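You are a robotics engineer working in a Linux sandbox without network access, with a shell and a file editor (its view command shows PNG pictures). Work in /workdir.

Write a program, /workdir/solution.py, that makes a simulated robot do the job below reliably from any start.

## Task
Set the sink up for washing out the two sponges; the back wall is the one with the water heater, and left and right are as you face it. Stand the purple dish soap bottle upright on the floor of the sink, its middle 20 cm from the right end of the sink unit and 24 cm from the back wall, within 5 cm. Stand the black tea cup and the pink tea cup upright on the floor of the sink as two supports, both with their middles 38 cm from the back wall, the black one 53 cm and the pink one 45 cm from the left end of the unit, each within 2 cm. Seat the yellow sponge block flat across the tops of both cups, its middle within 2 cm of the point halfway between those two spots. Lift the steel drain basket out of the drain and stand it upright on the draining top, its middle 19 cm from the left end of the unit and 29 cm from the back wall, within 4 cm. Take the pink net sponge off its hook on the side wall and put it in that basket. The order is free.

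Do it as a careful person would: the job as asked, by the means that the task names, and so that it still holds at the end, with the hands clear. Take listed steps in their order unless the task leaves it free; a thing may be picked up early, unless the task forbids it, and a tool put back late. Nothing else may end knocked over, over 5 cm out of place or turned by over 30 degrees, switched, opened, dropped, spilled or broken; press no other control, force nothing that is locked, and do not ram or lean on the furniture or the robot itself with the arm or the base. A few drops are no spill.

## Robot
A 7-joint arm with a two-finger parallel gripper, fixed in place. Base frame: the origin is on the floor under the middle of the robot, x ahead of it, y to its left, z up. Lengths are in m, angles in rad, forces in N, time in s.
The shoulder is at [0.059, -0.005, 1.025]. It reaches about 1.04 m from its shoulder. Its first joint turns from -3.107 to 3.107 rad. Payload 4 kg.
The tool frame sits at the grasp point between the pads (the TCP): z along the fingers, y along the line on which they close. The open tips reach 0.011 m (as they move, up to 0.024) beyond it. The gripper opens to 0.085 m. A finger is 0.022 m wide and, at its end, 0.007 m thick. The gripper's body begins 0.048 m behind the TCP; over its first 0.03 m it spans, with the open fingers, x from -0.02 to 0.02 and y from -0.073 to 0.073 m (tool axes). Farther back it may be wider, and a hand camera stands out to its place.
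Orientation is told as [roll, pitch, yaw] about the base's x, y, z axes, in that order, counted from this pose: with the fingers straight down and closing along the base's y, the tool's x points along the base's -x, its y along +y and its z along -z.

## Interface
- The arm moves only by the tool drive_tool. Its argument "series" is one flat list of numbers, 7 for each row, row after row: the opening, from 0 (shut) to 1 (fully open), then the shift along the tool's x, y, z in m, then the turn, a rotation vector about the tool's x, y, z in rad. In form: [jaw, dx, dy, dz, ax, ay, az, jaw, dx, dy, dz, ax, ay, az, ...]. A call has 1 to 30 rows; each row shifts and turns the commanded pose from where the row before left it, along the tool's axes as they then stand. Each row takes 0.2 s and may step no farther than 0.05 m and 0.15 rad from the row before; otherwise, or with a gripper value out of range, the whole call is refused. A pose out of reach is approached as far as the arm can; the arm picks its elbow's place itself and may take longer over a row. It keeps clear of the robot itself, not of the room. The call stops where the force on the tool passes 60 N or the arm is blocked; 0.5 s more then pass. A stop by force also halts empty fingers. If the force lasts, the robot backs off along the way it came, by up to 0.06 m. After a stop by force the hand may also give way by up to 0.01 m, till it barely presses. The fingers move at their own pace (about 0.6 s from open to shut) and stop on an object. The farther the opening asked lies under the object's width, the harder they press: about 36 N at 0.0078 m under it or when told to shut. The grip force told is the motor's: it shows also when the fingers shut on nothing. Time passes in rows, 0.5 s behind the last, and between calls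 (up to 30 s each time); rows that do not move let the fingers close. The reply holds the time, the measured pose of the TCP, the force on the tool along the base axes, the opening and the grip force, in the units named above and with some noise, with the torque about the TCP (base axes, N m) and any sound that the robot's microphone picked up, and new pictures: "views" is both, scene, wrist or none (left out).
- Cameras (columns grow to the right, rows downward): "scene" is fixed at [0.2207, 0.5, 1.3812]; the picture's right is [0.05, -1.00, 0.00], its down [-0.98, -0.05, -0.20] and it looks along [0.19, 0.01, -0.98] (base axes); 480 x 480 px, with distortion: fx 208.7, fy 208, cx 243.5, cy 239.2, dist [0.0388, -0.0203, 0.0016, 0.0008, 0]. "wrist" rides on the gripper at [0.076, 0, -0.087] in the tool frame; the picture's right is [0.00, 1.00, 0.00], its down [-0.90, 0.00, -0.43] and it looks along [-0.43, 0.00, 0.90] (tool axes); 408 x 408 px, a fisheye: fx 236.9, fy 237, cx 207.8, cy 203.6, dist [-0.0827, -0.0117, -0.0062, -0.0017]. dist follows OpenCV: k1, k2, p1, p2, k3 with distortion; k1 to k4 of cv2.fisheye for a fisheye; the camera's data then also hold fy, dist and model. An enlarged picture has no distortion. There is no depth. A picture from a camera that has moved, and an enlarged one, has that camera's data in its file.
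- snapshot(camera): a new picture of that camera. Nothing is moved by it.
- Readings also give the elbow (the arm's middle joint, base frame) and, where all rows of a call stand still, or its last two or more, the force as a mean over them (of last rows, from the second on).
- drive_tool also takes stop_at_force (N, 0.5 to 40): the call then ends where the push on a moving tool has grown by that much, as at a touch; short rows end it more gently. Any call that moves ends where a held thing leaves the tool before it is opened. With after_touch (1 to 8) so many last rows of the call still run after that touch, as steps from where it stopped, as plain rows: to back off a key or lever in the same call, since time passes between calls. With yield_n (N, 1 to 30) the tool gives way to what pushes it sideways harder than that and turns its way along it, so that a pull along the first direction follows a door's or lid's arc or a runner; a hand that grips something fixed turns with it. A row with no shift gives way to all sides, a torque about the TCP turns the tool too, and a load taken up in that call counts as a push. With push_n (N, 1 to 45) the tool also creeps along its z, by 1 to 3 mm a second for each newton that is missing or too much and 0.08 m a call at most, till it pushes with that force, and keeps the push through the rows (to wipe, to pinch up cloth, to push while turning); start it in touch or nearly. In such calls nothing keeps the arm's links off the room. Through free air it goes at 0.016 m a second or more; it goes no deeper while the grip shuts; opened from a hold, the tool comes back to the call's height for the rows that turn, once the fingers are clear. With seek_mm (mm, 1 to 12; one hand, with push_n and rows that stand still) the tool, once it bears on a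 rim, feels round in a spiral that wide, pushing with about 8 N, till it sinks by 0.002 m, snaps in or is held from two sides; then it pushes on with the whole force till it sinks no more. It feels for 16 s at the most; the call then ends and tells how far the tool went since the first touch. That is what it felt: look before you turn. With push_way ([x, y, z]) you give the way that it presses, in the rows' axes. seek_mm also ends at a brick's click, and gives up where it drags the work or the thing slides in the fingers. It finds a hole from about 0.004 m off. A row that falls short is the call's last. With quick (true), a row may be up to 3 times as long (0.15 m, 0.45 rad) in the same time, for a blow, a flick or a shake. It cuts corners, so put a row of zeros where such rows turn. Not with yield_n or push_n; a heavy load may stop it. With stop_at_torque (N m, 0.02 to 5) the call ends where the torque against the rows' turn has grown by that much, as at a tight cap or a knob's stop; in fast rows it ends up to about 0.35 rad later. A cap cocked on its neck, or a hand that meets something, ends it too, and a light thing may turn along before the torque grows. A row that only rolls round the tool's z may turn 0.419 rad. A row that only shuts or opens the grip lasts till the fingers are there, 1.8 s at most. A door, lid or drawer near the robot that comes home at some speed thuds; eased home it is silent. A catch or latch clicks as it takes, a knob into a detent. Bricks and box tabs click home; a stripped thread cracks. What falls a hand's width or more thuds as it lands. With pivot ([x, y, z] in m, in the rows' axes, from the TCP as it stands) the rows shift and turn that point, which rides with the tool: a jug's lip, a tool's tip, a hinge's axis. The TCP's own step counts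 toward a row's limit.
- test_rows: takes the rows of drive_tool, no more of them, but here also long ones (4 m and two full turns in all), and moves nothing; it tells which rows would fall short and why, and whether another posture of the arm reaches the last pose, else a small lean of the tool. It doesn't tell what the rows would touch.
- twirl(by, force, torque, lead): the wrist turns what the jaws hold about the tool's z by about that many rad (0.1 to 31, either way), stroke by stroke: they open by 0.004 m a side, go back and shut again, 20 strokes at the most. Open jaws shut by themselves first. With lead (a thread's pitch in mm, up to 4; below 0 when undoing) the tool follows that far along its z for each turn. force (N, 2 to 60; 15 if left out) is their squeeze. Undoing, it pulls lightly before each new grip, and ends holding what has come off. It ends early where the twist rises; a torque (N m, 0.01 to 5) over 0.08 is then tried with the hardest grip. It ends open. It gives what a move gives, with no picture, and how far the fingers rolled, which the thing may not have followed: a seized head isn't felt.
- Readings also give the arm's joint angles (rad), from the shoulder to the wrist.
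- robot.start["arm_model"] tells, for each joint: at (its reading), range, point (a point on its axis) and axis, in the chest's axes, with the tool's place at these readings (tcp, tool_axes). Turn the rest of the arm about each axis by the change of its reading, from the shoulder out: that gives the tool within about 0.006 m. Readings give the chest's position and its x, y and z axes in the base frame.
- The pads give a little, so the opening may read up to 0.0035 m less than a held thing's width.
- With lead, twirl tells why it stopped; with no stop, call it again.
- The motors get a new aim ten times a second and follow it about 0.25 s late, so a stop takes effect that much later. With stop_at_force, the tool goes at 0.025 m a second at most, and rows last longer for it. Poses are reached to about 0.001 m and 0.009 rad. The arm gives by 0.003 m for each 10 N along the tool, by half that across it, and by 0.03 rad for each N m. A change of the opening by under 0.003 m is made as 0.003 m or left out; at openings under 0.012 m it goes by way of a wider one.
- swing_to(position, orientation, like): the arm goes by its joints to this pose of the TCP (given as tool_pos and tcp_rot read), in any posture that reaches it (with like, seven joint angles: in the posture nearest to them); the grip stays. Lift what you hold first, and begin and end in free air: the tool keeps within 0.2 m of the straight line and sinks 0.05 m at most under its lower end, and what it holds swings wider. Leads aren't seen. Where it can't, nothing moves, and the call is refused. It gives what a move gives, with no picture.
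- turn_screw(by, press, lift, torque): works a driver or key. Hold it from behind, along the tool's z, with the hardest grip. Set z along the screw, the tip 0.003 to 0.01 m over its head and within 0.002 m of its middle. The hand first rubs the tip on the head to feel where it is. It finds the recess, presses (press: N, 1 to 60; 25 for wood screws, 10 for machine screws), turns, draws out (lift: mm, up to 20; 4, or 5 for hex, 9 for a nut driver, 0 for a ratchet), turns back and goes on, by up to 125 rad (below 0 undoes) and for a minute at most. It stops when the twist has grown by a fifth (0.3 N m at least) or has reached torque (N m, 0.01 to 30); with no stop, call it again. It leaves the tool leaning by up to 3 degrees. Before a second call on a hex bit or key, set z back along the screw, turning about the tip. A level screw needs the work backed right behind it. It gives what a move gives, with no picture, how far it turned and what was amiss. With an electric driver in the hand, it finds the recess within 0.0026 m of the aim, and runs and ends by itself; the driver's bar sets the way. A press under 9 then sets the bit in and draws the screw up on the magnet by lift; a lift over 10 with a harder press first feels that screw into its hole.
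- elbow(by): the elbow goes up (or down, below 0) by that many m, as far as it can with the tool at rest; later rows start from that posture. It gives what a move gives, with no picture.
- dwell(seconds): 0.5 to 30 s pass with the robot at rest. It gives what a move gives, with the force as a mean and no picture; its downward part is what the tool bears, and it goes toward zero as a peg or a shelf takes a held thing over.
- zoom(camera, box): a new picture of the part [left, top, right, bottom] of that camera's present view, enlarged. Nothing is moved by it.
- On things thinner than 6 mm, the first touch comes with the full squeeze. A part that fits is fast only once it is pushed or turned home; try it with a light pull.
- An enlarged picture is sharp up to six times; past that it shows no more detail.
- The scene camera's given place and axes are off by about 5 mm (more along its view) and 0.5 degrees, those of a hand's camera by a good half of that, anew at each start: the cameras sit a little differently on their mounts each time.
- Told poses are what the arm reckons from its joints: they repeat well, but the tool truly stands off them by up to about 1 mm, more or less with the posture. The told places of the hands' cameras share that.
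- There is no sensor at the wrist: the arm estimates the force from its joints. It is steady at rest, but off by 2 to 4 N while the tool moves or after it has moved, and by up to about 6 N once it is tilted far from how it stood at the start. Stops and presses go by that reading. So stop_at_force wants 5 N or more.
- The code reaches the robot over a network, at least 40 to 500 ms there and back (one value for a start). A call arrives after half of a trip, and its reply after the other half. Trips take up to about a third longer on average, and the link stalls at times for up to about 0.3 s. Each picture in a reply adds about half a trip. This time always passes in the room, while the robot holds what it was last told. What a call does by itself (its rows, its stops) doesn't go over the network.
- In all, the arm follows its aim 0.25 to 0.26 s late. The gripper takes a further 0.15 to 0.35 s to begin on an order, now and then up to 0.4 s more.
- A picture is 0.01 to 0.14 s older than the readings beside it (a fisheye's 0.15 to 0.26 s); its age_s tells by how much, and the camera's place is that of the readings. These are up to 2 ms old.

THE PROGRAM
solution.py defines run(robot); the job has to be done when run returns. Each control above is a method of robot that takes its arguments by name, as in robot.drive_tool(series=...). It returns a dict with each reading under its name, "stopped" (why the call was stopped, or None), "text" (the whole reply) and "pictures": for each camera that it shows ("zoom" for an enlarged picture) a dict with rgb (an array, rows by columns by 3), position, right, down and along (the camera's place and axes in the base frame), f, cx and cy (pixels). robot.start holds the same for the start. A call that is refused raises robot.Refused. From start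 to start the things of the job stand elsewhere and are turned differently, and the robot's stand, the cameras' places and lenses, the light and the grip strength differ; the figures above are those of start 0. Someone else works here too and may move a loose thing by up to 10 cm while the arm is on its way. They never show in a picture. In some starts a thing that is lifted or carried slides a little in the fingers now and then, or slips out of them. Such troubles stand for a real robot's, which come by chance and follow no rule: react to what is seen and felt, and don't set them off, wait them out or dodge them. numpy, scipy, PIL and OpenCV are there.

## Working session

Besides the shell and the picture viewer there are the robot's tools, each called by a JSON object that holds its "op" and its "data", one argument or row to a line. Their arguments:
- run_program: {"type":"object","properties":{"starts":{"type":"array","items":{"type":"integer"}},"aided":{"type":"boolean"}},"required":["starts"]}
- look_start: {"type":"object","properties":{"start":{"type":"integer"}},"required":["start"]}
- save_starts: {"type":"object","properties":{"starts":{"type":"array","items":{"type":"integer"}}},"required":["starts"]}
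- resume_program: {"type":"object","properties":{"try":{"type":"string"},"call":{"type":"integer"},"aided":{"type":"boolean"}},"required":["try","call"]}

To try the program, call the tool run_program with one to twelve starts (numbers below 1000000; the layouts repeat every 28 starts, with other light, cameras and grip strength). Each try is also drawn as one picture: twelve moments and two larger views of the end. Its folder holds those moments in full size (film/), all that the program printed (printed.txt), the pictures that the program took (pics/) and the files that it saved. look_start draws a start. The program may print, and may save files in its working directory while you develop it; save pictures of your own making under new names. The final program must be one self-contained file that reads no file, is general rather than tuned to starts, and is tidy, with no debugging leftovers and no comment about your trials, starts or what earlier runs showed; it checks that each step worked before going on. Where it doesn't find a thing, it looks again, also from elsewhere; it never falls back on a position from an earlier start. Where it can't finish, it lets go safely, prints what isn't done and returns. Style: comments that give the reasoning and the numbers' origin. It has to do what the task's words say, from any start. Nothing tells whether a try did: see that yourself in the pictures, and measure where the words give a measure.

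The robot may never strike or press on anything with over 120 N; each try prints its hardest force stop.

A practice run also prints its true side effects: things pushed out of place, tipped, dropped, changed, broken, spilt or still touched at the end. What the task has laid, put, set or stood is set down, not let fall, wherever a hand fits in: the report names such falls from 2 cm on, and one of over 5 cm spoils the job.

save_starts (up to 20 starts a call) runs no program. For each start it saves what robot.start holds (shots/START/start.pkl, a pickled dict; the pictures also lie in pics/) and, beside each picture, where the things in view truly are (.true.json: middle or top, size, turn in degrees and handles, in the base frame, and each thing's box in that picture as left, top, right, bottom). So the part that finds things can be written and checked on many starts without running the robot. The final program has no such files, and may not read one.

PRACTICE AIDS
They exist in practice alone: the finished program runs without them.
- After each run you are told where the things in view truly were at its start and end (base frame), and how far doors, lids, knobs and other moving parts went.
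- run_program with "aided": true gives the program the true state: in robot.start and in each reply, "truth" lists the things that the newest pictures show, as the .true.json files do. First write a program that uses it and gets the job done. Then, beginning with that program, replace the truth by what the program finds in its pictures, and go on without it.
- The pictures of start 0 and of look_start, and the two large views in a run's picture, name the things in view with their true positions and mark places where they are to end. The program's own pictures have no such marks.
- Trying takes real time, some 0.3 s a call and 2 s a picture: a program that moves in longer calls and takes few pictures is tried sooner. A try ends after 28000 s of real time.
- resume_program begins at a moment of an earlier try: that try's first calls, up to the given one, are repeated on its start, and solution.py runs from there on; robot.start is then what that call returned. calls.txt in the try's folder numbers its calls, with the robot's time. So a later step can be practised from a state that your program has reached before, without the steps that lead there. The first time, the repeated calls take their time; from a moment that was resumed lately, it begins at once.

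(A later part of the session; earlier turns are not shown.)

```bash
cd /workdir; cat src/e_job.py
```

```text
# ------------------------------------------------------------------------------------------------
# The job
# ------------------------------------------------------------------------------------------------
STAND_OFF = 0.09        # from here the camera has the whole thing in view and the tips are clear
SURVEY = [hand_pose([-0.05, -0.21, 1.04], 90.0, 27.0),      # the bowl
          hand_pose([-0.33, -0.12, 1.07], 140.0, 30.0),     # the draining top
          hand_pose([0.09, -0.10, 1.15], 10.0, 68.0)]        # the right wall
PLACES = [(-0.48, -0.08, TOP_Z), (-0.45, 0.1, TOP_Z), (-0.15, 0, FLOOR_Z), (0.15, 0, FLOOR_Z)]


def effort(start, ends):
    """What it costs to go from one pose of the hand to others: 1 for a metre or 300 degrees' turn."""
    change = hand_numbers(ends) - hand_numbers(start)
    return norm(change[:, :3]) + np.abs(change[:, 3]) / 300


class Job:
    def __init__(self, robot):
        self.robot, self.arm = robot, Arm(robot)
        cups = [Cup("pink cup", PINK_SPOT, pink=True), Cup("black cup", BLACK_SPOT, pink=False)]
        basket = Basket("drain basket")
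        # The tall bottle goes first; the cups then clear the top for the basket.
        self.things = [Bottle("soap bottle"), *cups, basket, Net("net sponge", basket),
                       Block("yellow sponge", cups)]
        self.hold = None

    def run(self):
        try:
            self.find_unit()
            self.survey()
            for _ in range(4):
                for thing in self.things:
                    self.settle(thing)
                self.survey()
                if not self.undone():
                    break
            self.go(HOME)
        except (Trouble, self.robot.Refused) as trouble:
            print(f"Stopped: {trouble}")
        print(f"Not done: {', '.join(self.undone())}" if self.undone() else "All is in place.")

    def undone(self):
        return [t.name for t in self.things if t.lost or not t.done()]

    def settle(self, thing):
        """Brings one thing to its place, with several attempts."""
        for _ in range(8):
            if thing.lost and not self.search(thing):
                return
            if thing.done() or any(s.lost or not s.done() for s in thing.supports):
                return
            handled = self.in_the_way(thing) or thing
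            try:
                self.move(handled, aside=handled is not thing)
            except (Trouble, self.robot.Refused) as trouble:
                print(f"{handled.name}: {trouble}")
                handled.lost = True     # whatever went wrong, it is worth a new look
                if self.hold:
                    self.put_aside()

    # ---- Looking ------------------------------------------------------------------------------
    def find_unit(self):
        """A first guess leads the hand over the bowl, where the whole rim has to bear it out."""
        shots = [(self.robot.start["pictures"]["wrist"], self.arm.gap)]
        for _ in range(3):
            self.arm.frame = guess_sink([View(picture, np.eye(4), gap) for picture, gap in shots])
            self.arm.frame = self.arm.frame @ fit_sink(View(shots[0][0], self.arm.frame, shots[0][1]))[0]
            self.arm.swing_home()
            self.go(SURVEY[0])
            view = self.arm.look()
            correction, score = fit_sink(view)
            if score > 0.55:
                self.arm.frame = self.arm.frame @ correction
                return
            shots = [(view.picture, view.gap), *shots,
                     (self.robot.snapshot(camera="scene")["pictures"]["scene"], None)]
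        raise Trouble("the sink unit was not found")

    def locate(self, thing, view, slack=0.0):
        """Whether the view shows the thing.

        With slack, the view is a chance one, from afar or of a part of the thing. It then undoes
        what is known only if the thing is off by over that much and fits far better there.
        """
        hiders = [other for other in self.others(thing) if not other.lost and (
            thing.lost or norm(other.middle - view.position) < norm(thing.middle - view.position) + 0.04)]
        view = view.without(hiders)
        pose = thing.find(view)
        if pose is None:
            return False
        if slack and not thing.lost:
            old, new = thing.score(view, np.array([thing.pose, pose]))
            if norm(pose[:3, 3] - thing.pose[:3, 3]) < slack or new < old + 0.25:
                return True
        thing.pose, thing.lost = pose, False
        return True

    def observe(self, things):
        """Takes a picture and gives those of the things that it shows."""
        view = self.arm.look()
        return [thing for thing in things if self.locate(thing, view, slack=0.014)]

    def survey(self):
        """Looks the unit over. What is not seen, or seems to have left its goal, counts as lost
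        and will get a closer look. A thing that rests in its place vouches for its supports."""
        finished = [thing for thing in self.things if not thing.lost and thing.done()]
        unseen = [t for t in self.things if not any(t in top.supports for top in finished)]
        for pose in SURVEY:
            if unseen:
                self.go(pose)
                seen = self.observe(unseen)
                unseen = [thing for thing in unseen if thing not in seen]
        for thing in unseen + [thing for thing in finished if not thing.done()]:
            thing.lost = True

    def search(self, thing):
        """Looks for all that is lost: where this thing was last, then all over the unit from two
        sides. Gives whether this one was found."""
        hints = {lost: [] for lost in (*self.others(thing), thing) if lost.lost}
        first = [] if thing.pose is None else self.viewpoints(thing.middle, 0.2)
        rest = [pose for place in PLACES for pose in self.viewpoints(place, 0.28)]
        for pose in (*first, *SURVEY, *rest):
            # There are viewpoints enough to leave out one that cannot be reached.
            with contextlib.suppress(Trouble, self.robot.Refused):
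                self.go(pose)
                view = self.arm.look()
                for sought in hints:
                    self.recover(sought, view, hints[sought])
            if not any(sought.lost for sought in hints):
                break
        return not thing.lost

    def recover(self, thing, view, hints):
        """A dark patch in the steel can pass for a thing that lies, but not twice at one place."""
        last = thing.pose
        if thing.lost and self.locate(thing, view) and thing.lies():
            if all(norm(thing.middle - hint) > 0.02 for hint in hints):
                hints.append(thing.middle)
                thing.pose, thing.lost = last, True

    def viewpoints(self, point, distance):
        poses = backed(hand_pose(point, np.arange(0, 181, 45), np.array([[10], [30], [60]])), distance)
        costs = self.hardship(poses, [FULL_GAP], self.others()) + [[0.1], [0], [0.5]]
        return [poses[costs[:, i].argmin(), i] for i in np.argsort(costs.min(0))[:2]
                if np.isfinite(costs[:, i].min())]

    # ---- Choosing and moving ------------------------------------------------------------------
    def others(self, *left_out):
        """The things to keep clear of; a lost one still counts where it was last."""
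        held = self.hold and self.hold.thing
        return [t for t in self.things if t.pose is not None and t not in (held, *left_out)]

    def load(self):
        """The held thing as balls of no size, in the tool frame."""
        points = placed(self.hold.pose, self.hold.thing.points[::2]) if self.hold else np.zeros((0, 3))
        return np.column_stack([points, np.zeros(len(points))])

    def go(self, pose):
        """Takes the hand to a pose. If it is stopped, it looks round from HOME and tries again."""
        if norm(pose - self.arm.hand).max() < 0.002:
            return
        if self.arm.twisted() and not self.hold and not self.travel(STRAIGHT):
            with contextlib.suppress(self.robot.Refused):
                self.arm.swing_home()       # only a straight wrist unwinds without a wide swing
        stopped = self.travel(pose)
        if stopped and not self.travel(HOME):
            self.observe([thing for thing in self.others() if not thing.lost])
            stopped = self.travel(pose)
        if stopped:
            raise Trouble(stopped)

    def travel(self, pose):
        balls = np.vstack([hand_balls(self.arm.gap), self.load()])
        stopped = self.arm.travel(pose, balls, self.others(), pace=0.8 if self.hold else 1.0)
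        if stopped and self.hold:
            self.check_hold()
        return stopped

    def hardship(self, poses, gaps, things):
        """How hard it is for the hand to work at these poses and to come and go along its fingers."""
        balls = np.vstack([hand_balls(gap) for gap in gaps])
        line = backed(poses[..., None, :, :], np.linspace(0, STAND_OFF, 4))
        room = clearances(line, balls, things)
        # The fingers have to go near the ground; the thicker a part, the farther it should keep off.
        wanted = np.maximum(1.3 * balls[:, 3], 0.012)
        tight = (np.maximum(1 - room / wanted, 0) ** 2).max((-1, -2))
        awkward = self.arm.awkwardness(line).max(-1)
        return np.where((tight > 1) | (awkward > 1.5), np.inf, 3 * tight + 3 * awkward)

    def best_grip(self, thing, goals, left_out=()):
        """The grip that suits best both where the thing is and where it is to go, or None."""
        choices, obstacles = [], self.others(thing, *thing.supports, *left_out)
        for grip, width, cost in thing.grips():
            pick, gaps = thing.pose @ grip, (thing.opening, width)
            cost += self.hardship(pick, gaps, obstacles)
            if np.isfinite(cost):
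                cost += self.place_costs(thing, goals, grip, pick, gaps, obstacles).min(initial=np.inf)
                choices.append((cost, grip, width))
        cost, *choice = min(choices, key=lambda choice: choice[0], default=[np.inf])
        return choice if np.isfinite(cost) else None

    def best_place(self, goals):
        """The hand's pose for the best of the held thing's goals."""
        thing, grip = self.hold.thing, inv(self.hold.pose)
        costs = self.place_costs(thing, goals, grip, self.arm.hand, (thing.opening, self.arm.gap),
                                 self.others(*thing.supports))
        if not np.isfinite(costs).any():
            raise Trouble("no room for the hand at the goal")
        return goals[costs.argmin()] @ grip

    def place_costs(self, thing, goals, grip, start, gaps, obstacles):
        places = goals @ grip
        return (self.hardship(places, gaps, obstacles) + effort(start, places)
                + 1.5 * thing.moves_left(goals))

    def above(self, pose):
        """The lowest pose straight over this one from which the held thing is free to travel."""
        poses = shift(np.outer(np.arange(0.04, 0.16, 0.01), UP)) @ pose
        room = clearances(poses, self.load(), self.others()).min(-1)
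        return poses[np.argmax(room >= min(0.025, room.max() - 0.003))]

    def in_the_way(self, thing):
        """What rests on the thing or at its goal, else a neighbour that leaves the hand no room."""
        others = self.others(thing, *thing.supports)
        points = placed(np.array([shift(0.01 * UP) @ thing.pose, thing.goals()[0]]), thing.points)
        found = [other for other in others if other.distance(points).min() < 0.002]
        goals = self.next_poses(thing, aside=False)
        if not found and not self.best_grip(thing, goals):
            found = [other for other in others if self.best_grip(thing, goals, [other])]
        return found[0] if found else None

    def next_poses(self, thing, aside):
        """Where the thing may be taken. One that lies may first have to be stood up elsewhere, or
        even laid down where there is more room."""
        poses = [self.free_poses(thing, thing.rests()[0]) if aside else thing.goals()]
        if thing.lies():
            poses += [self.free_poses(thing, rest)
                      for rest in (thing.rests()[0], thing.nearest_rest(thing.pose))]
        return np.concatenate(poses)

    def free_poses(self, thing, rest):
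        """Poses for the thing on flat ground that is clear of the others and of the goals."""
        spots = plane_grid([(LEFT_END + RIGHT_END) / 2, 0, 0], [0.48, 0.24], 0.04).reshape(-1, 3)
        spots[:, 2] = ground_z(spots)
        free = (np.abs(inside_bowl(spots)) > 0.07) & (spots[:, 1] > FRONT_EDGE + 0.07)
        free &= (room_distance(spots + 0.07 * UP) > 0.065) & (norm(spots[:, :2] - DRAIN) > 0.13)
        for other in self.others(thing):
            free &= other.distance(spots + 0.03 * UP) > 0.08
        for other in self.things:
            free &= norm(spots - other.spot) > 0.11
        poses = shift(spots[free])[:, None] @ turn(UP, np.arange(0, 360, 30)) @ rest
        poses = poses.reshape(-1, 4, 4)
        if len(poses) and tilt_of(rest) > 45:
            # To stand it up from there, the hand has to fit in with its camera at the top end.
            ends = placed(poses, UP[None] * 0.75 * thing.height)[:, 0]
            hands = hand_pose(ends + 0.015 * UP, bearing(poses[:, :3, 2]), -20.0)
            poses = poses[self.hardship(hands, [FULL_GAP], self.others(thing)) < 0.5]
        return poses

    # ---- Handling -----------------------------------------------------------------------------
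    def move(self, thing, aside=False):
        """Takes the thing to its goal, or else out of the way."""
        goals = self.pick(thing, aside)
        self.lift()
        place = self.best_place(goals)
        if thing.supports and not thing.moves_left(place @ self.hold.pose):
            self.check_supports(place)
            goals = thing.goals()
        self.carry(goals)
        self.let_go()
        if not self.locate(thing, self.arm.look()):
            thing.lost = True

    def pick(self, thing, aside):
        """Grips the thing, and gives the poses that it may be taken to."""
        for _ in range(5):
            if thing.lost and not self.search(thing):
                raise Trouble("not found")
            goals = self.next_poses(thing, aside)
            choice = self.best_grip(thing, goals)
            if not choice:
                raise Trouble("no room for the hand")
            grip, width = choice
            self.arm.opening = thing.opening
            self.go(backed(thing.pose @ grip, STAND_OFF))
            if self.close_in(thing, grip):
                break
        else:
            raise Trouble("could not get the fingers round it")
        self.arm.set_fingers(thing.squeeze)
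        if abs(self.arm.gap - width) > min(0.008, 0.6 * width) or not self.arm.holding():
            self.withdraw(thing)
            raise Trouble("the fingers did not close on it")
        hand = self.arm.hand
        thing.pose = shift(hand[:3, 1] * (inv(grip) - inv(hand) @ thing.pose)[1, 3]) @ thing.pose
        self.hold = Hold(thing, hand, self.arm.look())      # the fingers have centred it
        return goals

    def close_in(self, thing, grip):
        """Brings the fingers round the thing in stages, with a look at each: it may be moved at
        any time. Backs off and gives False if it is no longer where the hand is going."""
        start = self.arm.hand
        for distance, slack in ((STAND_OFF / 2, 0.02), (0, 0.008)):
            if not self.grip_is_open(thing, grip, slack):
                break
            if self.arm.line(backed(thing.pose @ grip, distance), step=0.005, stop_at_force=10):
                break
        else:
            if self.grip_is_open(thing, grip, 0.007):
                return True
        self.arm.line(start)
        return False

    def grip_is_open(self, thing, grip, slack):
        """Looks whether the thing is still in place, within slack, and no other in the hand's way."""
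        expected, view = thing.pose @ grip, self.arm.look()
        if not self.locate(thing, view):
            thing.lost = True
            return False
        for other in self.others(thing):
            if not other.lost and norm(other.middle - thing.middle) < 0.25:
                self.locate(other, view, slack=0.02)
        change = inv(expected) @ thing.pose @ grip
        room = clearances(thing.pose @ grip, hand_balls(self.arm.gap), self.others(thing, *thing.supports))
        return norm(change[:3, 3]) < slack and norm(turn_of(change)) < 10 + 500 * slack and room.min() > -0.003

    def check_hold(self):
        """Measures how the thing now sits in the fingers."""
        thing = self.hold.thing
        if not self.arm.holding():
            pose, self.hold = self.arm.hand @ self.hold.pose, None
            thing.pose = thing.at_rest(pose, ground_z(pose[:3, 3]))
            for other in self.others():     # it may have knocked against its neighbours
                other.lost |= norm((other.middle - thing.middle)[:2]) < 0.17
            self.withdraw(thing)
            raise Trouble("it slipped out of the fingers")
        self.hold.update(self.arm.hand, self.arm.look())

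    def lift(self):
        thing, start = self.hold.thing, self.arm.hand
        if thing.way_off():
            self.unhook([shift(step) @ start for step in thing.way_off()])
            return
        stopped = self.arm.line(self.above(start))
        self.check_hold()
        if stopped or self.hold.slide > 0.015:
            self.set_down(shift(thing.pose[:3, 3] - (self.arm.hand @ self.hold.pose)[:3, 3]) @ self.arm.hand)
            self.let_go()
            raise Trouble("it did not come up well, so it is gripped anew")

    def unhook(self, poses):
        """A ring that stays on its hook pulls with over 10 N at the end; the noise is up to 4 N."""
        start, before = self.arm.hand, np.array(self.arm.reply["wrist_force"])
        for pose in poses:
            self.arm.line(pose, step=0.003)
        if self.arm.holding() and norm(self.arm.reply["wrist_force"] - before) > 8:
            self.arm.line(start, step=0.003)
            thing, self.hold = self.hold.thing, None
            self.withdraw(thing)
            raise Trouble("it did not come off the hook")
        self.check_hold()

    def check_supports(self, place):
        """Looks at what the held thing is to go on: that too may have been moved. From 14 cm short
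        of the goal and with the hand upright, the camera sees past the thing."""
        supports, side = self.hold.thing.supports, hand_numbers(place)[3]
        self.go(hand_pose(place[:3, 3] + 0.13 * UP - 0.14 * heading(side), side, 15.0))
        self.observe(supports)
        if not all(support.done() for support in supports):
            raise Trouble("what it goes on is out of place")

    def carry(self, goals):
        for _ in range(4):
            self.go(self.above(self.best_place(goals)))
            before = self.hold.pose
            self.check_hold()
            if norm((self.hold.pose - before)[:3, 3]) < 0.012:
                break
        self.set_down(self.best_place(goals))

    def set_down(self, target):
        self.arm.line(shift(UP * (self.arm.hand[2, 3] - target[2, 3])) @ target)
        if not self.lower(target) or self.arm.hand[2, 3] > target[2, 3] + 0.02:
            self.arm.line(self.above(target))
            raise Trouble("did not feel the ground where it should be")

    def lower(self, target):
        """Lowers the held thing to about that pose, and gives whether something then bears it.
        A sponge gives too little force to be felt, and goes just to its height."""
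        soft, heights = self.hold.thing.soft, [np.inf]
        for _ in range(4):
            stopped = self.arm.line(shift(-UP * (0.002 if soft else 0.02)) @ target, step=0.0025, stop_at_force=7)
            if not self.arm.holding():
                self.check_hold()
            if not stopped or "blocked" in stopped:
                return soft and not stopped
            # An early stop may be noise in the force; a second one at the same height is not.
            heights.append(self.arm.hand[2, 3] - target[2, 3])
            if heights[-1] < 0.004 or heights[-2] - heights[-1] < 0.002:
                return True
        return False

    def let_go(self):
        thing = self.hold.thing
        thing.pose, self.hold = thing.at_rest(self.arm.hand @ self.hold.pose), None
        self.withdraw(thing)

    def withdraw(self, thing):
        self.arm.set_fingers(thing.opening)
        self.arm.line(backed(self.arm.hand, STAND_OFF), step=0.015)

    def put_aside(self):
        """Gets rid of the held thing without a fall: on a free spot, else on what is under it."""
        thing = self.hold.thing
        thing.pose = self.arm.hand @ self.hold.pose
        try:
            self.carry(self.free_poses(thing, thing.rests()[0]))
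        except (Trouble, self.robot.Refused):
            if not self.hold:
                return
            self.arm.raise_elbow()
            points = placed(self.arm.hand, self.load()[:, :3])
            if not self.lower(shift(-UP * (points[:, 2] - ground_z(points)).min()) @ self.arm.hand):
                raise Trouble(f"the {thing.name} cannot be let go without a fall") from None
        self.let_go()


def run(robot):
    Job(robot).run()
```

```bash
cd /workdir; cat src/a_head.py src/d_arm.py
```

```text
"""Sets the sink up for washing out the two sponges.

The program first finds the sink unit in its pictures and from then on works in the unit's frame:
the origin is on the room's floor under the middle of the bowl, x runs to the right, y towards
the back wall and z up. Poses are 4 x 4 matrices. Lengths are in m and angles in degrees, except
where the robot wants rad.

Each thing is looked for, looked at again from close by and between the open fingers, gripped,
checked in the hand, carried low, set down by touch and looked at once more. Whatever is then
not as the task asks is taken up again.
"""
import contextlib
import copy
import itertools

import cv2
import numpy as np
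from numpy.linalg import inv
from scipy import ndimage, optimize
from scipy.spatial.transform import Rotation

# ------------------------------------------------------------------------------------------------
# The sink unit and the task. The unit's dimensions were triangulated from hand-camera pictures.
# ------------------------------------------------------------------------------------------------
TOP_Z, FLOOR_Z = 0.80, 0.64                     # draining top and floor of the bowl
LEFT_END, RIGHT_END, BACK_WALL, FRONT_EDGE = -0.635, 0.354, 0.309, -0.243
BOWL_HALF, BOWL_CORNER = np.array([0.299, 0.203]), 0.108    # the rim, a rounded rectangle
DRAIN, DRAIN_RADIUS, FLANGE_RADIUS = np.array([0.002, 0.048]), 0.066, 0.085
DRAIN_SEAT_Z = 0.549                            # the basket's foot while it hangs in the drain

BOTTLE_SPOT = np.array([RIGHT_END - 0.20, BACK_WALL - 0.24, FLOOR_Z])
BLACK_SPOT = np.array([LEFT_END + 0.53, BACK_WALL - 0.38, FLOOR_Z])
PINK_SPOT = np.array([LEFT_END + 0.45, BACK_WALL - 0.38, FLOOR_Z])
BASKET_SPOT = np.array([LEFT_END + 0.19, BACK_WALL - 0.29, TOP_Z])


class Trouble(Exception):
    """A step did not work. The job goes on from what can then be seen."""


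# ------------------------------------------------------------------------------------------------
# Geometry. Most of these work on whole arrays of points, angles or poses.
# ------------------------------------------------------------------------------------------------
X, Y, UP = np.eye(3)


def norm(vectors):
    return np.linalg.norm(vectors, axis=-1)


def heading(degrees):
    """The level unit vector at that angle from x."""
    a = np.radians(degrees)
    return np.stack([np.cos(a), np.sin(a), np.zeros_like(a)], -1)


def bearing(vector):
    return np.degrees(np.arctan2(vector[..., 1], vector[..., 0]))


def wrapped(degrees):
    return (degrees + 180) % 360 - 180


def shift(vector):
    result = np.tile(np.eye(4), (*np.shape(vector)[:-1], 1, 1))
    result[..., :3, 3] = vector
    return result


def turn(axis, degrees=1.0):
    """The turn about axis by degrees times the axis's length."""
    vectors = np.radians(degrees)[..., None] * axis
    result = shift(0 * vectors)
    result[..., :3, :3] = Rotation.from_rotvec(vectors.reshape(-1, 3)).as_matrix().reshape(
        *vectors.shape, 3)
    return result


def turn_of(pose):
    """A pose's rotation vector, in degrees."""
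    return Rotation.from_matrix(pose[..., :3, :3]).as_rotvec(degrees=True)


def placed(pose, points):
    """Points (n by 3) of a pose's own frame, in the frame that the pose is given in."""
    return points @ np.swapaxes(pose[..., :3, :3], -1, -2) + pose[..., None, :3, 3]


def past_corner(a, b):
    """The signed distance from a convex edge, given those from the two faces that meet in it."""
    return np.hypot(np.maximum(a, 0), np.maximum(b, 0)) + np.minimum(np.maximum(a, b), 0)


def outside(points, half, corner):
    """How far the points lie outside a rounded rectangle about the origin, seen from above."""
    return past_corner(np.abs(points[..., 0]) - half[0] + corner,
                       np.abs(points[..., 1]) - half[1] + corner) - corner


def inside_bowl(points):
    return -outside(points, BOWL_HALF, BOWL_CORNER)


def ground_z(points):
    return np.where(inside_bowl(points) > 0, FLOOR_Z, TOP_Z)




# ------------------------------------------------------------------------------------------------
# The room, the hand, and ways of the one through the other
# ------------------------------------------------------------------------------------------------
FITTINGS = [            # fixed things as rods: one end, the other end, radius
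    ((-0.027, 0.079, 0.91), (-0.033, 0.090, 0.99), 0.027),      # the heater's outlet and its lever
    ((-0.033, 0.090, 0.99), (-0.124, 0.121, 1.00), 0.022),      # its hose
    ((-0.124, 0.121, 1.00), (-0.240, 0.180, 0.97), 0.022),
    ((0.040, 0.220, 0.93), (0.135, 0.140, 0.91), 0.018),        # the cold tap's spout
]
LID = np.array([-0.564, 0.182]), 0.069, 0.826       # the drain's lid on the top: middle, radius, top
FULL_GAP = 0.085
UPPER_ARM, FOREARM, HAND_LENGTH = 0.42, 0.314, 0.31     # between the joints of the arm's model
MARGIN = 0.04           # kept on the way: a held thing may slide down by some 3 cm unnoticed


def room_distance(points):
    """The signed distance of points from the unit, the walls and all that is fixed to them."""
    x, y, z = np.moveaxis(points, -1, 0)
    # The bowl's wall draws in by 1.5 cm at half depth, and a chamfer stands for its fillet.
    wall, floor = inside_bowl(points) - 0.015 * np.clip((TOP_Z - z) / 0.08, 0, 1), z - FLOOR_Z
    distances = [
        past_corner(wall, z - TOP_Z), past_corner((wall + floor - 0.03) / np.sqrt(2), z - TOP_Z),
        past_corner(DRAIN_RADIUS - norm(points[..., :2] - DRAIN), floor),
        past_corner(norm(points[..., :2] - LID[0]) - LID[1], z - LID[2]),
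        x - (LEFT_END - 0.008), RIGHT_END + 0.002 - x, 0.255 - y,       # walls and back ledge
        past_corner(0.19 - y, 0.85 - z),                                # taps, cocks and pipes
        past_corner(past_corner(0.145 - y, 1.0 - z), np.abs(x + 0.25) - 0.15),      # heater
        past_corner(past_corner(0.03 - y, 1.3 - z), x + 0.41)]                      # cloths
    for a, b, radius in FITTINGS:
        offset, along = points - a, np.subtract(b, a)
        share = np.clip(offset @ along / (along @ along), 0, 1)
        distances.append(norm(offset - share[..., None] * along) - radius)
    return np.min(distances, 0)


def hand_balls(gap):
    """Balls (x, y, z, radius; tool frame) that cover the fingers, the camera and the wrist."""
    y, tip = gap / 2, 0.024 - 0.013 * (gap / FULL_GAP) ** 2     # the tips advance as they close
    side = [(-0.006, y + 0.004, tip - 0.005, 0.005), (0.006, y + 0.004, tip - 0.005, 0.005),
            (0, y + 0.006, tip - 0.022, 0.010), (0, y + 0.012, tip - 0.043, 0.014),
            (0, 0.035 + 0.44 * y, -0.063, 0.020), (0, 0.043, -0.09, 0.021),
            (0, 0.018, -0.07, 0.022), (0.056, 0.026, -0.158, 0.026)]
    middle = [(0.076, 0, -0.092, 0.023), (0.05, 0, -0.112, 0.02), (0.06, 0, -0.158, 0.026),
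              (0, 0, -0.115, 0.042), (-0.045, 0, -0.125, 0.02)]
    wrist = [(0, 0, z, 0.047) for z in (-0.16, -0.21, -0.26, -0.31)]
    return np.array(side + [(a, -b, c, r) for a, b, c, r in side] + middle + wrist)


def clearances(poses, balls, things):
    """For each pose and each of the balls that ride with it: the gap to the room and the things."""
    points = placed(poses, balls[:, :3])
    return np.min([room_distance(points), *(t.distance(points) for t in things)], 0) - balls[:, 3]


def hand_pose(position, side=0.0, pitch=0.0, roll=0.0):
    """The hand with its camera on that side (a bearing); with no pitch or roll it points down.

    Pitch leans the wrist back from the camera's side, so that the camera comes to lie on top.
    """
    lean = np.multiply.outer(roll, X) - np.multiply.outer(pitch, Y)
    return shift(position) @ turn(UP, side) @ turn(lean) @ np.diag([1.0, -1, -1, 1])


def backed(pose, distance):
    """The hand's pose drawn back along its fingers."""
    return pose @ shift(np.multiply.outer(distance, -UP))


def hand_numbers(pose):
    """The arguments of hand_pose for a pose: x, y, z, side, pitch, roll.

    The side is counted from -90 to 270, so that no way leads the camera past the robot's own
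    bearing, where the last joint ends.
    """
    up = pose[..., 2, :3] * [1, -1, -1]
    angle = np.degrees(np.arccos(np.clip(up[..., 2], -1, 1)))
    pitch, roll = (up[..., i] * angle / (norm(up[..., :2]) + 1e-12) for i in (0, 1))
    side = bearing((pose @ inv(hand_pose(np.zeros(3), 0.0, pitch, roll)))[..., :3, 0])
    return np.concatenate([pose[..., :3, 3], np.stack([wrapped(side - 90) + 90, pitch, roll], -1)], -1)


def from_numbers(numbers):
    return hand_pose(numbers[..., :3], *np.moveaxis(numbers[..., 3:], -1, 0))


HOME = hand_pose([-0.15, -0.17, 1.08], 180.0)   # free air in front of the unit's middle
STRAIGHT = hand_pose([-0.15, -0.10, 1.0], 90.0, 42.0)       # the same, with the wrist nearly straight


class Arm:
    """The robot, driven in the unit's frame."""

    def __init__(self, robot):
        self.robot, self.reply = robot, robot.start
        self.frame = np.eye(4)                      # the unit's pose in the base frame
        self.opening = min(self.gap, FULL_GAP)      # what the fingers were last asked for
        self.trail = [self.hand]                    # the poses that the hand last travelled through

    @property
    def gap(self):
        return self.reply["finger_gap"]

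    @property
    def hand(self):
        pose = shift(self.reply["tool_pos"])
        pose[:3, :3] = Rotation.from_euler("xyz", self.reply["tcp_rot"]).as_matrix() * [-1, 1, -1]
        return inv(self.frame) @ pose

    @property
    def shoulder(self):
        point = np.add(self.robot.start["arm_model"]["point"][1], self.reply["chest position"])
        return placed(inv(self.frame), point[None])[0]

    def holding(self):
        """The motor's force shows also when the fingers have shut on nothing, so the gap counts too."""
        return self.reply["grasp_force"] > 1 and self.gap > 0.0015

    def look(self):
        """A picture of the hand camera, taken once the hand is at rest."""
        return View(self.robot.snapshot(camera="wrist")["pictures"]["wrist"], self.frame, self.gap)

    def awkwardness(self, poses):
        """0 for poses that the arm takes with ease, elbow up; about 1 where it no longer can."""
        fingers = poses[..., :3, 2]
        reach = poses[..., :3, 3] - HAND_LENGTH * fingers - self.shoulder
        span, level, out = norm(reach), norm(reach[..., :2]), bearing(reach)
        corner = (span ** 2 + FOREARM ** 2 - UPPER_ARM ** 2) / (2 * span * FOREARM)
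        slope = np.arctan2(reach[..., 2], level) - np.arccos(np.clip(corner, -1, 1))
        ahead, aside = ((fingers * heading(out + a)).sum(-1) for a in (0, 90))
        along = ahead * np.cos(slope) + fingers[..., 2] * np.sin(slope)
        under = ahead * np.sin(slope) - fingers[..., 2] * np.cos(slope)
        excesses = [(span - 0.68) / 0.045, (0.30 - span) / 0.05,    # elbow straight, or folded
                    (0.18 - level) / 0.12,                          # wrist over the shoulder
                    (0.35 - under - np.abs(aside)) / 0.4,           # wrist straight or bent up
                    (-0.2 - along) / 0.2,                           # wrist folded
                    (np.abs(hand_numbers(poses)[..., 3] - out) - 130) / 35]     # last joint's ends
        return (np.maximum(excesses, 0) ** 2).sum(0)

    def follow(self, poses, **options):
        """Drives a row to each of the poses. Gives why it was stopped, or None."""
        for first in range(0, len(poses), 30):
            chain = np.concatenate([[self.hand], poses[first:first + 30]])
            steps = inv(chain[:-1]) @ chain[1:]
            rows = np.column_stack([np.full(len(steps), self.opening / FULL_GAP), steps[:, :3, 3],
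                                    np.radians(turn_of(steps))])
            self.reply = self.robot.drive_tool(series=rows.ravel().tolist(), **options)
            if self.reply["stopped"]:
                break
        return self.reply["stopped"]

    def line(self, target, step=0.01, **options):
        """Moves straight to the pose at an even pace, step m in a row."""
        start = self.hand
        way, spin = target[:3, 3] - start[:3, 3], turn_of(inv(start) @ target)
        count = int(max(norm(way) / step, norm(spin) / 3)) + 1
        shares = np.arange(1, count + 1) / count
        return self.follow(shift(np.outer(shares, way)) @ start @ turn(spin, shares), **options)

    def set_fingers(self, opening):
        """Five rows cover the gripper's delay and its whole stroke."""
        self.opening = opening
        self.follow(np.array([self.hand] * 5))

    def swing_home(self):
        """Goes to HOME by the joints, into the plain posture: elbow up, forearm not twisted."""
        pose = self.frame @ HOME
        out = np.radians(bearing(pose[:3, 3]))
        like = [out, 0.2, 0.0, 1.55, 0.0, 1.4, np.radians(wrapped(bearing(pose[:3, 0]))) - out]
        angles = Rotation.from_matrix(pose[:3, :3] * [-1, 1, -1]).as_euler("xyz")
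        self.reply = self.robot.swing_to(position=pose[:3, 3].tolist(), orientation=angles.tolist(),
                                         like=[float(a) for a in like])

    def raise_elbow(self):
        """Over many rows the elbow sinks to one side, where it would come near a wall."""
        elbow = placed(inv(self.frame), np.array([self.reply["elbow"]]))[0]
        out = bearing(backed(self.hand, HAND_LENGTH)[:3, 3] - self.shoulder)
        if abs((elbow - self.shoulder) @ heading(out + 90)) > 0.09:
            self.reply = self.robot.elbow(by=0.3)

    def twisted(self):
        """Whether the wrist is bent the other way or rolled far: its joints would soon end."""
        roll, bend = self.reply["joint angles"][4:6]
        return bend < -0.1 or abs(roll) > 2.6

    def plan(self, target, balls, things):
        """A short way to the pose that keeps MARGIN where it can, as a list of hand_numbers.

        The way is a chain of points that pull on each other like a rubber band, while all that
        is too near pushes them off. So a held thing skims low over whatever is in its way.
        """
        scale = np.array([1, 1, 1, 0.002, 0.004, 0.004])    # m that a degree counts for
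        start, end, home = hand_numbers(np.array([self.hand, target, HOME])) * scale
        length = norm(end - start) + 0.05
        count = int(np.clip(length / 0.025, 6, 32))

        def pressure(points):
            poses = from_numbers(points / scale)
            near = np.maximum(MARGIN - clearances(poses, balls, things), 0)
            return (1000 * (near ** 2).sum(-1) + 10 * self.awkwardness(poses)) * length / count

        def energy(inner):
            inner = inner.reshape(-1, 6)
            links = np.diff([start, *inner, end], axis=0)
            pressures = pressure(inner + 1e-5 * np.eye(7, 6, -1)[:, None])
            slope = (pressures[1:] - pressures[0]).T / 1e-5
            slope -= 2 * np.diff(links, axis=0) * count / length
            return (links ** 2).sum() * count / length + pressures[0].sum(), slope.ravel()

        shares = np.arange(1, count)[:, None] / count
        straight, bulge = start + shares * (end - start), 4 * shares * (1 - shares)
        ends = clearances(np.array([self.hand, target]), balls, things).min()
        ways = []
        for detour in (0.1 * np.eye(6)[2], home - (start + end) / 2, np.zeros(6)):
            found = optimize.minimize(energy, (straight + bulge * detour).ravel(), jac=True,
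                                      method="L-BFGS-B", options={"maxiter": 60, "ftol": 1e-4})
            way = np.array([start, *found.x.reshape(-1, 6), end]) / scale
            dense = from_numbers(between(way, np.linspace(0, count, 4 * count)))
            if clearances(dense, balls, things).min() > min(0.015, ends - 0.003):
                ways.append((found.fun, way))
                if found.fun < 2 * length:
                    break
        if not ways:
            raise Trouble("found no free way")
        return min(ways, key=lambda w: w[0])[1]

    def travel(self, target, balls, things, pace=1.0):
        """Goes to the pose round all that is in the way. Gives why it was stopped, or None."""
        way = self.plan(target, balls, things)
        links = np.diff(way, axis=0)
        # 2.8 cm or 5 degrees in a mean row: the fastest row is then still within the limits.
        rows = np.r_[0, np.cumsum(np.maximum(norm(links[:, :3]) / 0.028, norm(links[:, 3:]) / 5))]
        if norm(self.trail[-1] - self.hand).max() > 0.015:
            self.trail = [self.hand]
        done = 0
        while done < rows[-1]:
            # The calls are short enough to catch the elbow, which sinks fast if the wrist is straight.
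            self.raise_elbow()
            most = (7 if abs(self.reply["joint angles"][5]) < 0.7 else 15) * pace
            stretch = (rows[-1] - done) / np.ceil((rows[-1] - done) / most)
            shares = np.linspace(0, 1, int(stretch / pace) + 4)[1:]
            eased = done + stretch * shares ** 2 * (3 - 2 * shares)
            poses = from_numbers(between(way, np.interp(eased, rows, np.arange(len(way)))))
            self.trail = [*self.trail[-15:], *poses]
            stopped, done = self.follow(poses), done + stretch + 1e-9
            if stopped:
                return stopped
            if norm(self.hand[:3, 3] - poses[-1, :3, 3]) > 0.008:
                self.retreat()
                return "the arm fell short"
        self.raise_elbow()
        return None

    def retreat(self):
        """An elbow that has come up against the robot's body can only be raised some way back."""
        reached = norm(self.trail - self.hand).sum(-1).argmin()
        self.follow(np.array(self.trail[reached::-1][:15]))
        self.reply = self.robot.elbow(by=0.3)


def between(rows, indices):
    """The rows of an array at indices that need not be whole."""
    return np.column_stack([np.interp(indices, np.arange(len(rows)), c) for c in rows.T])
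```

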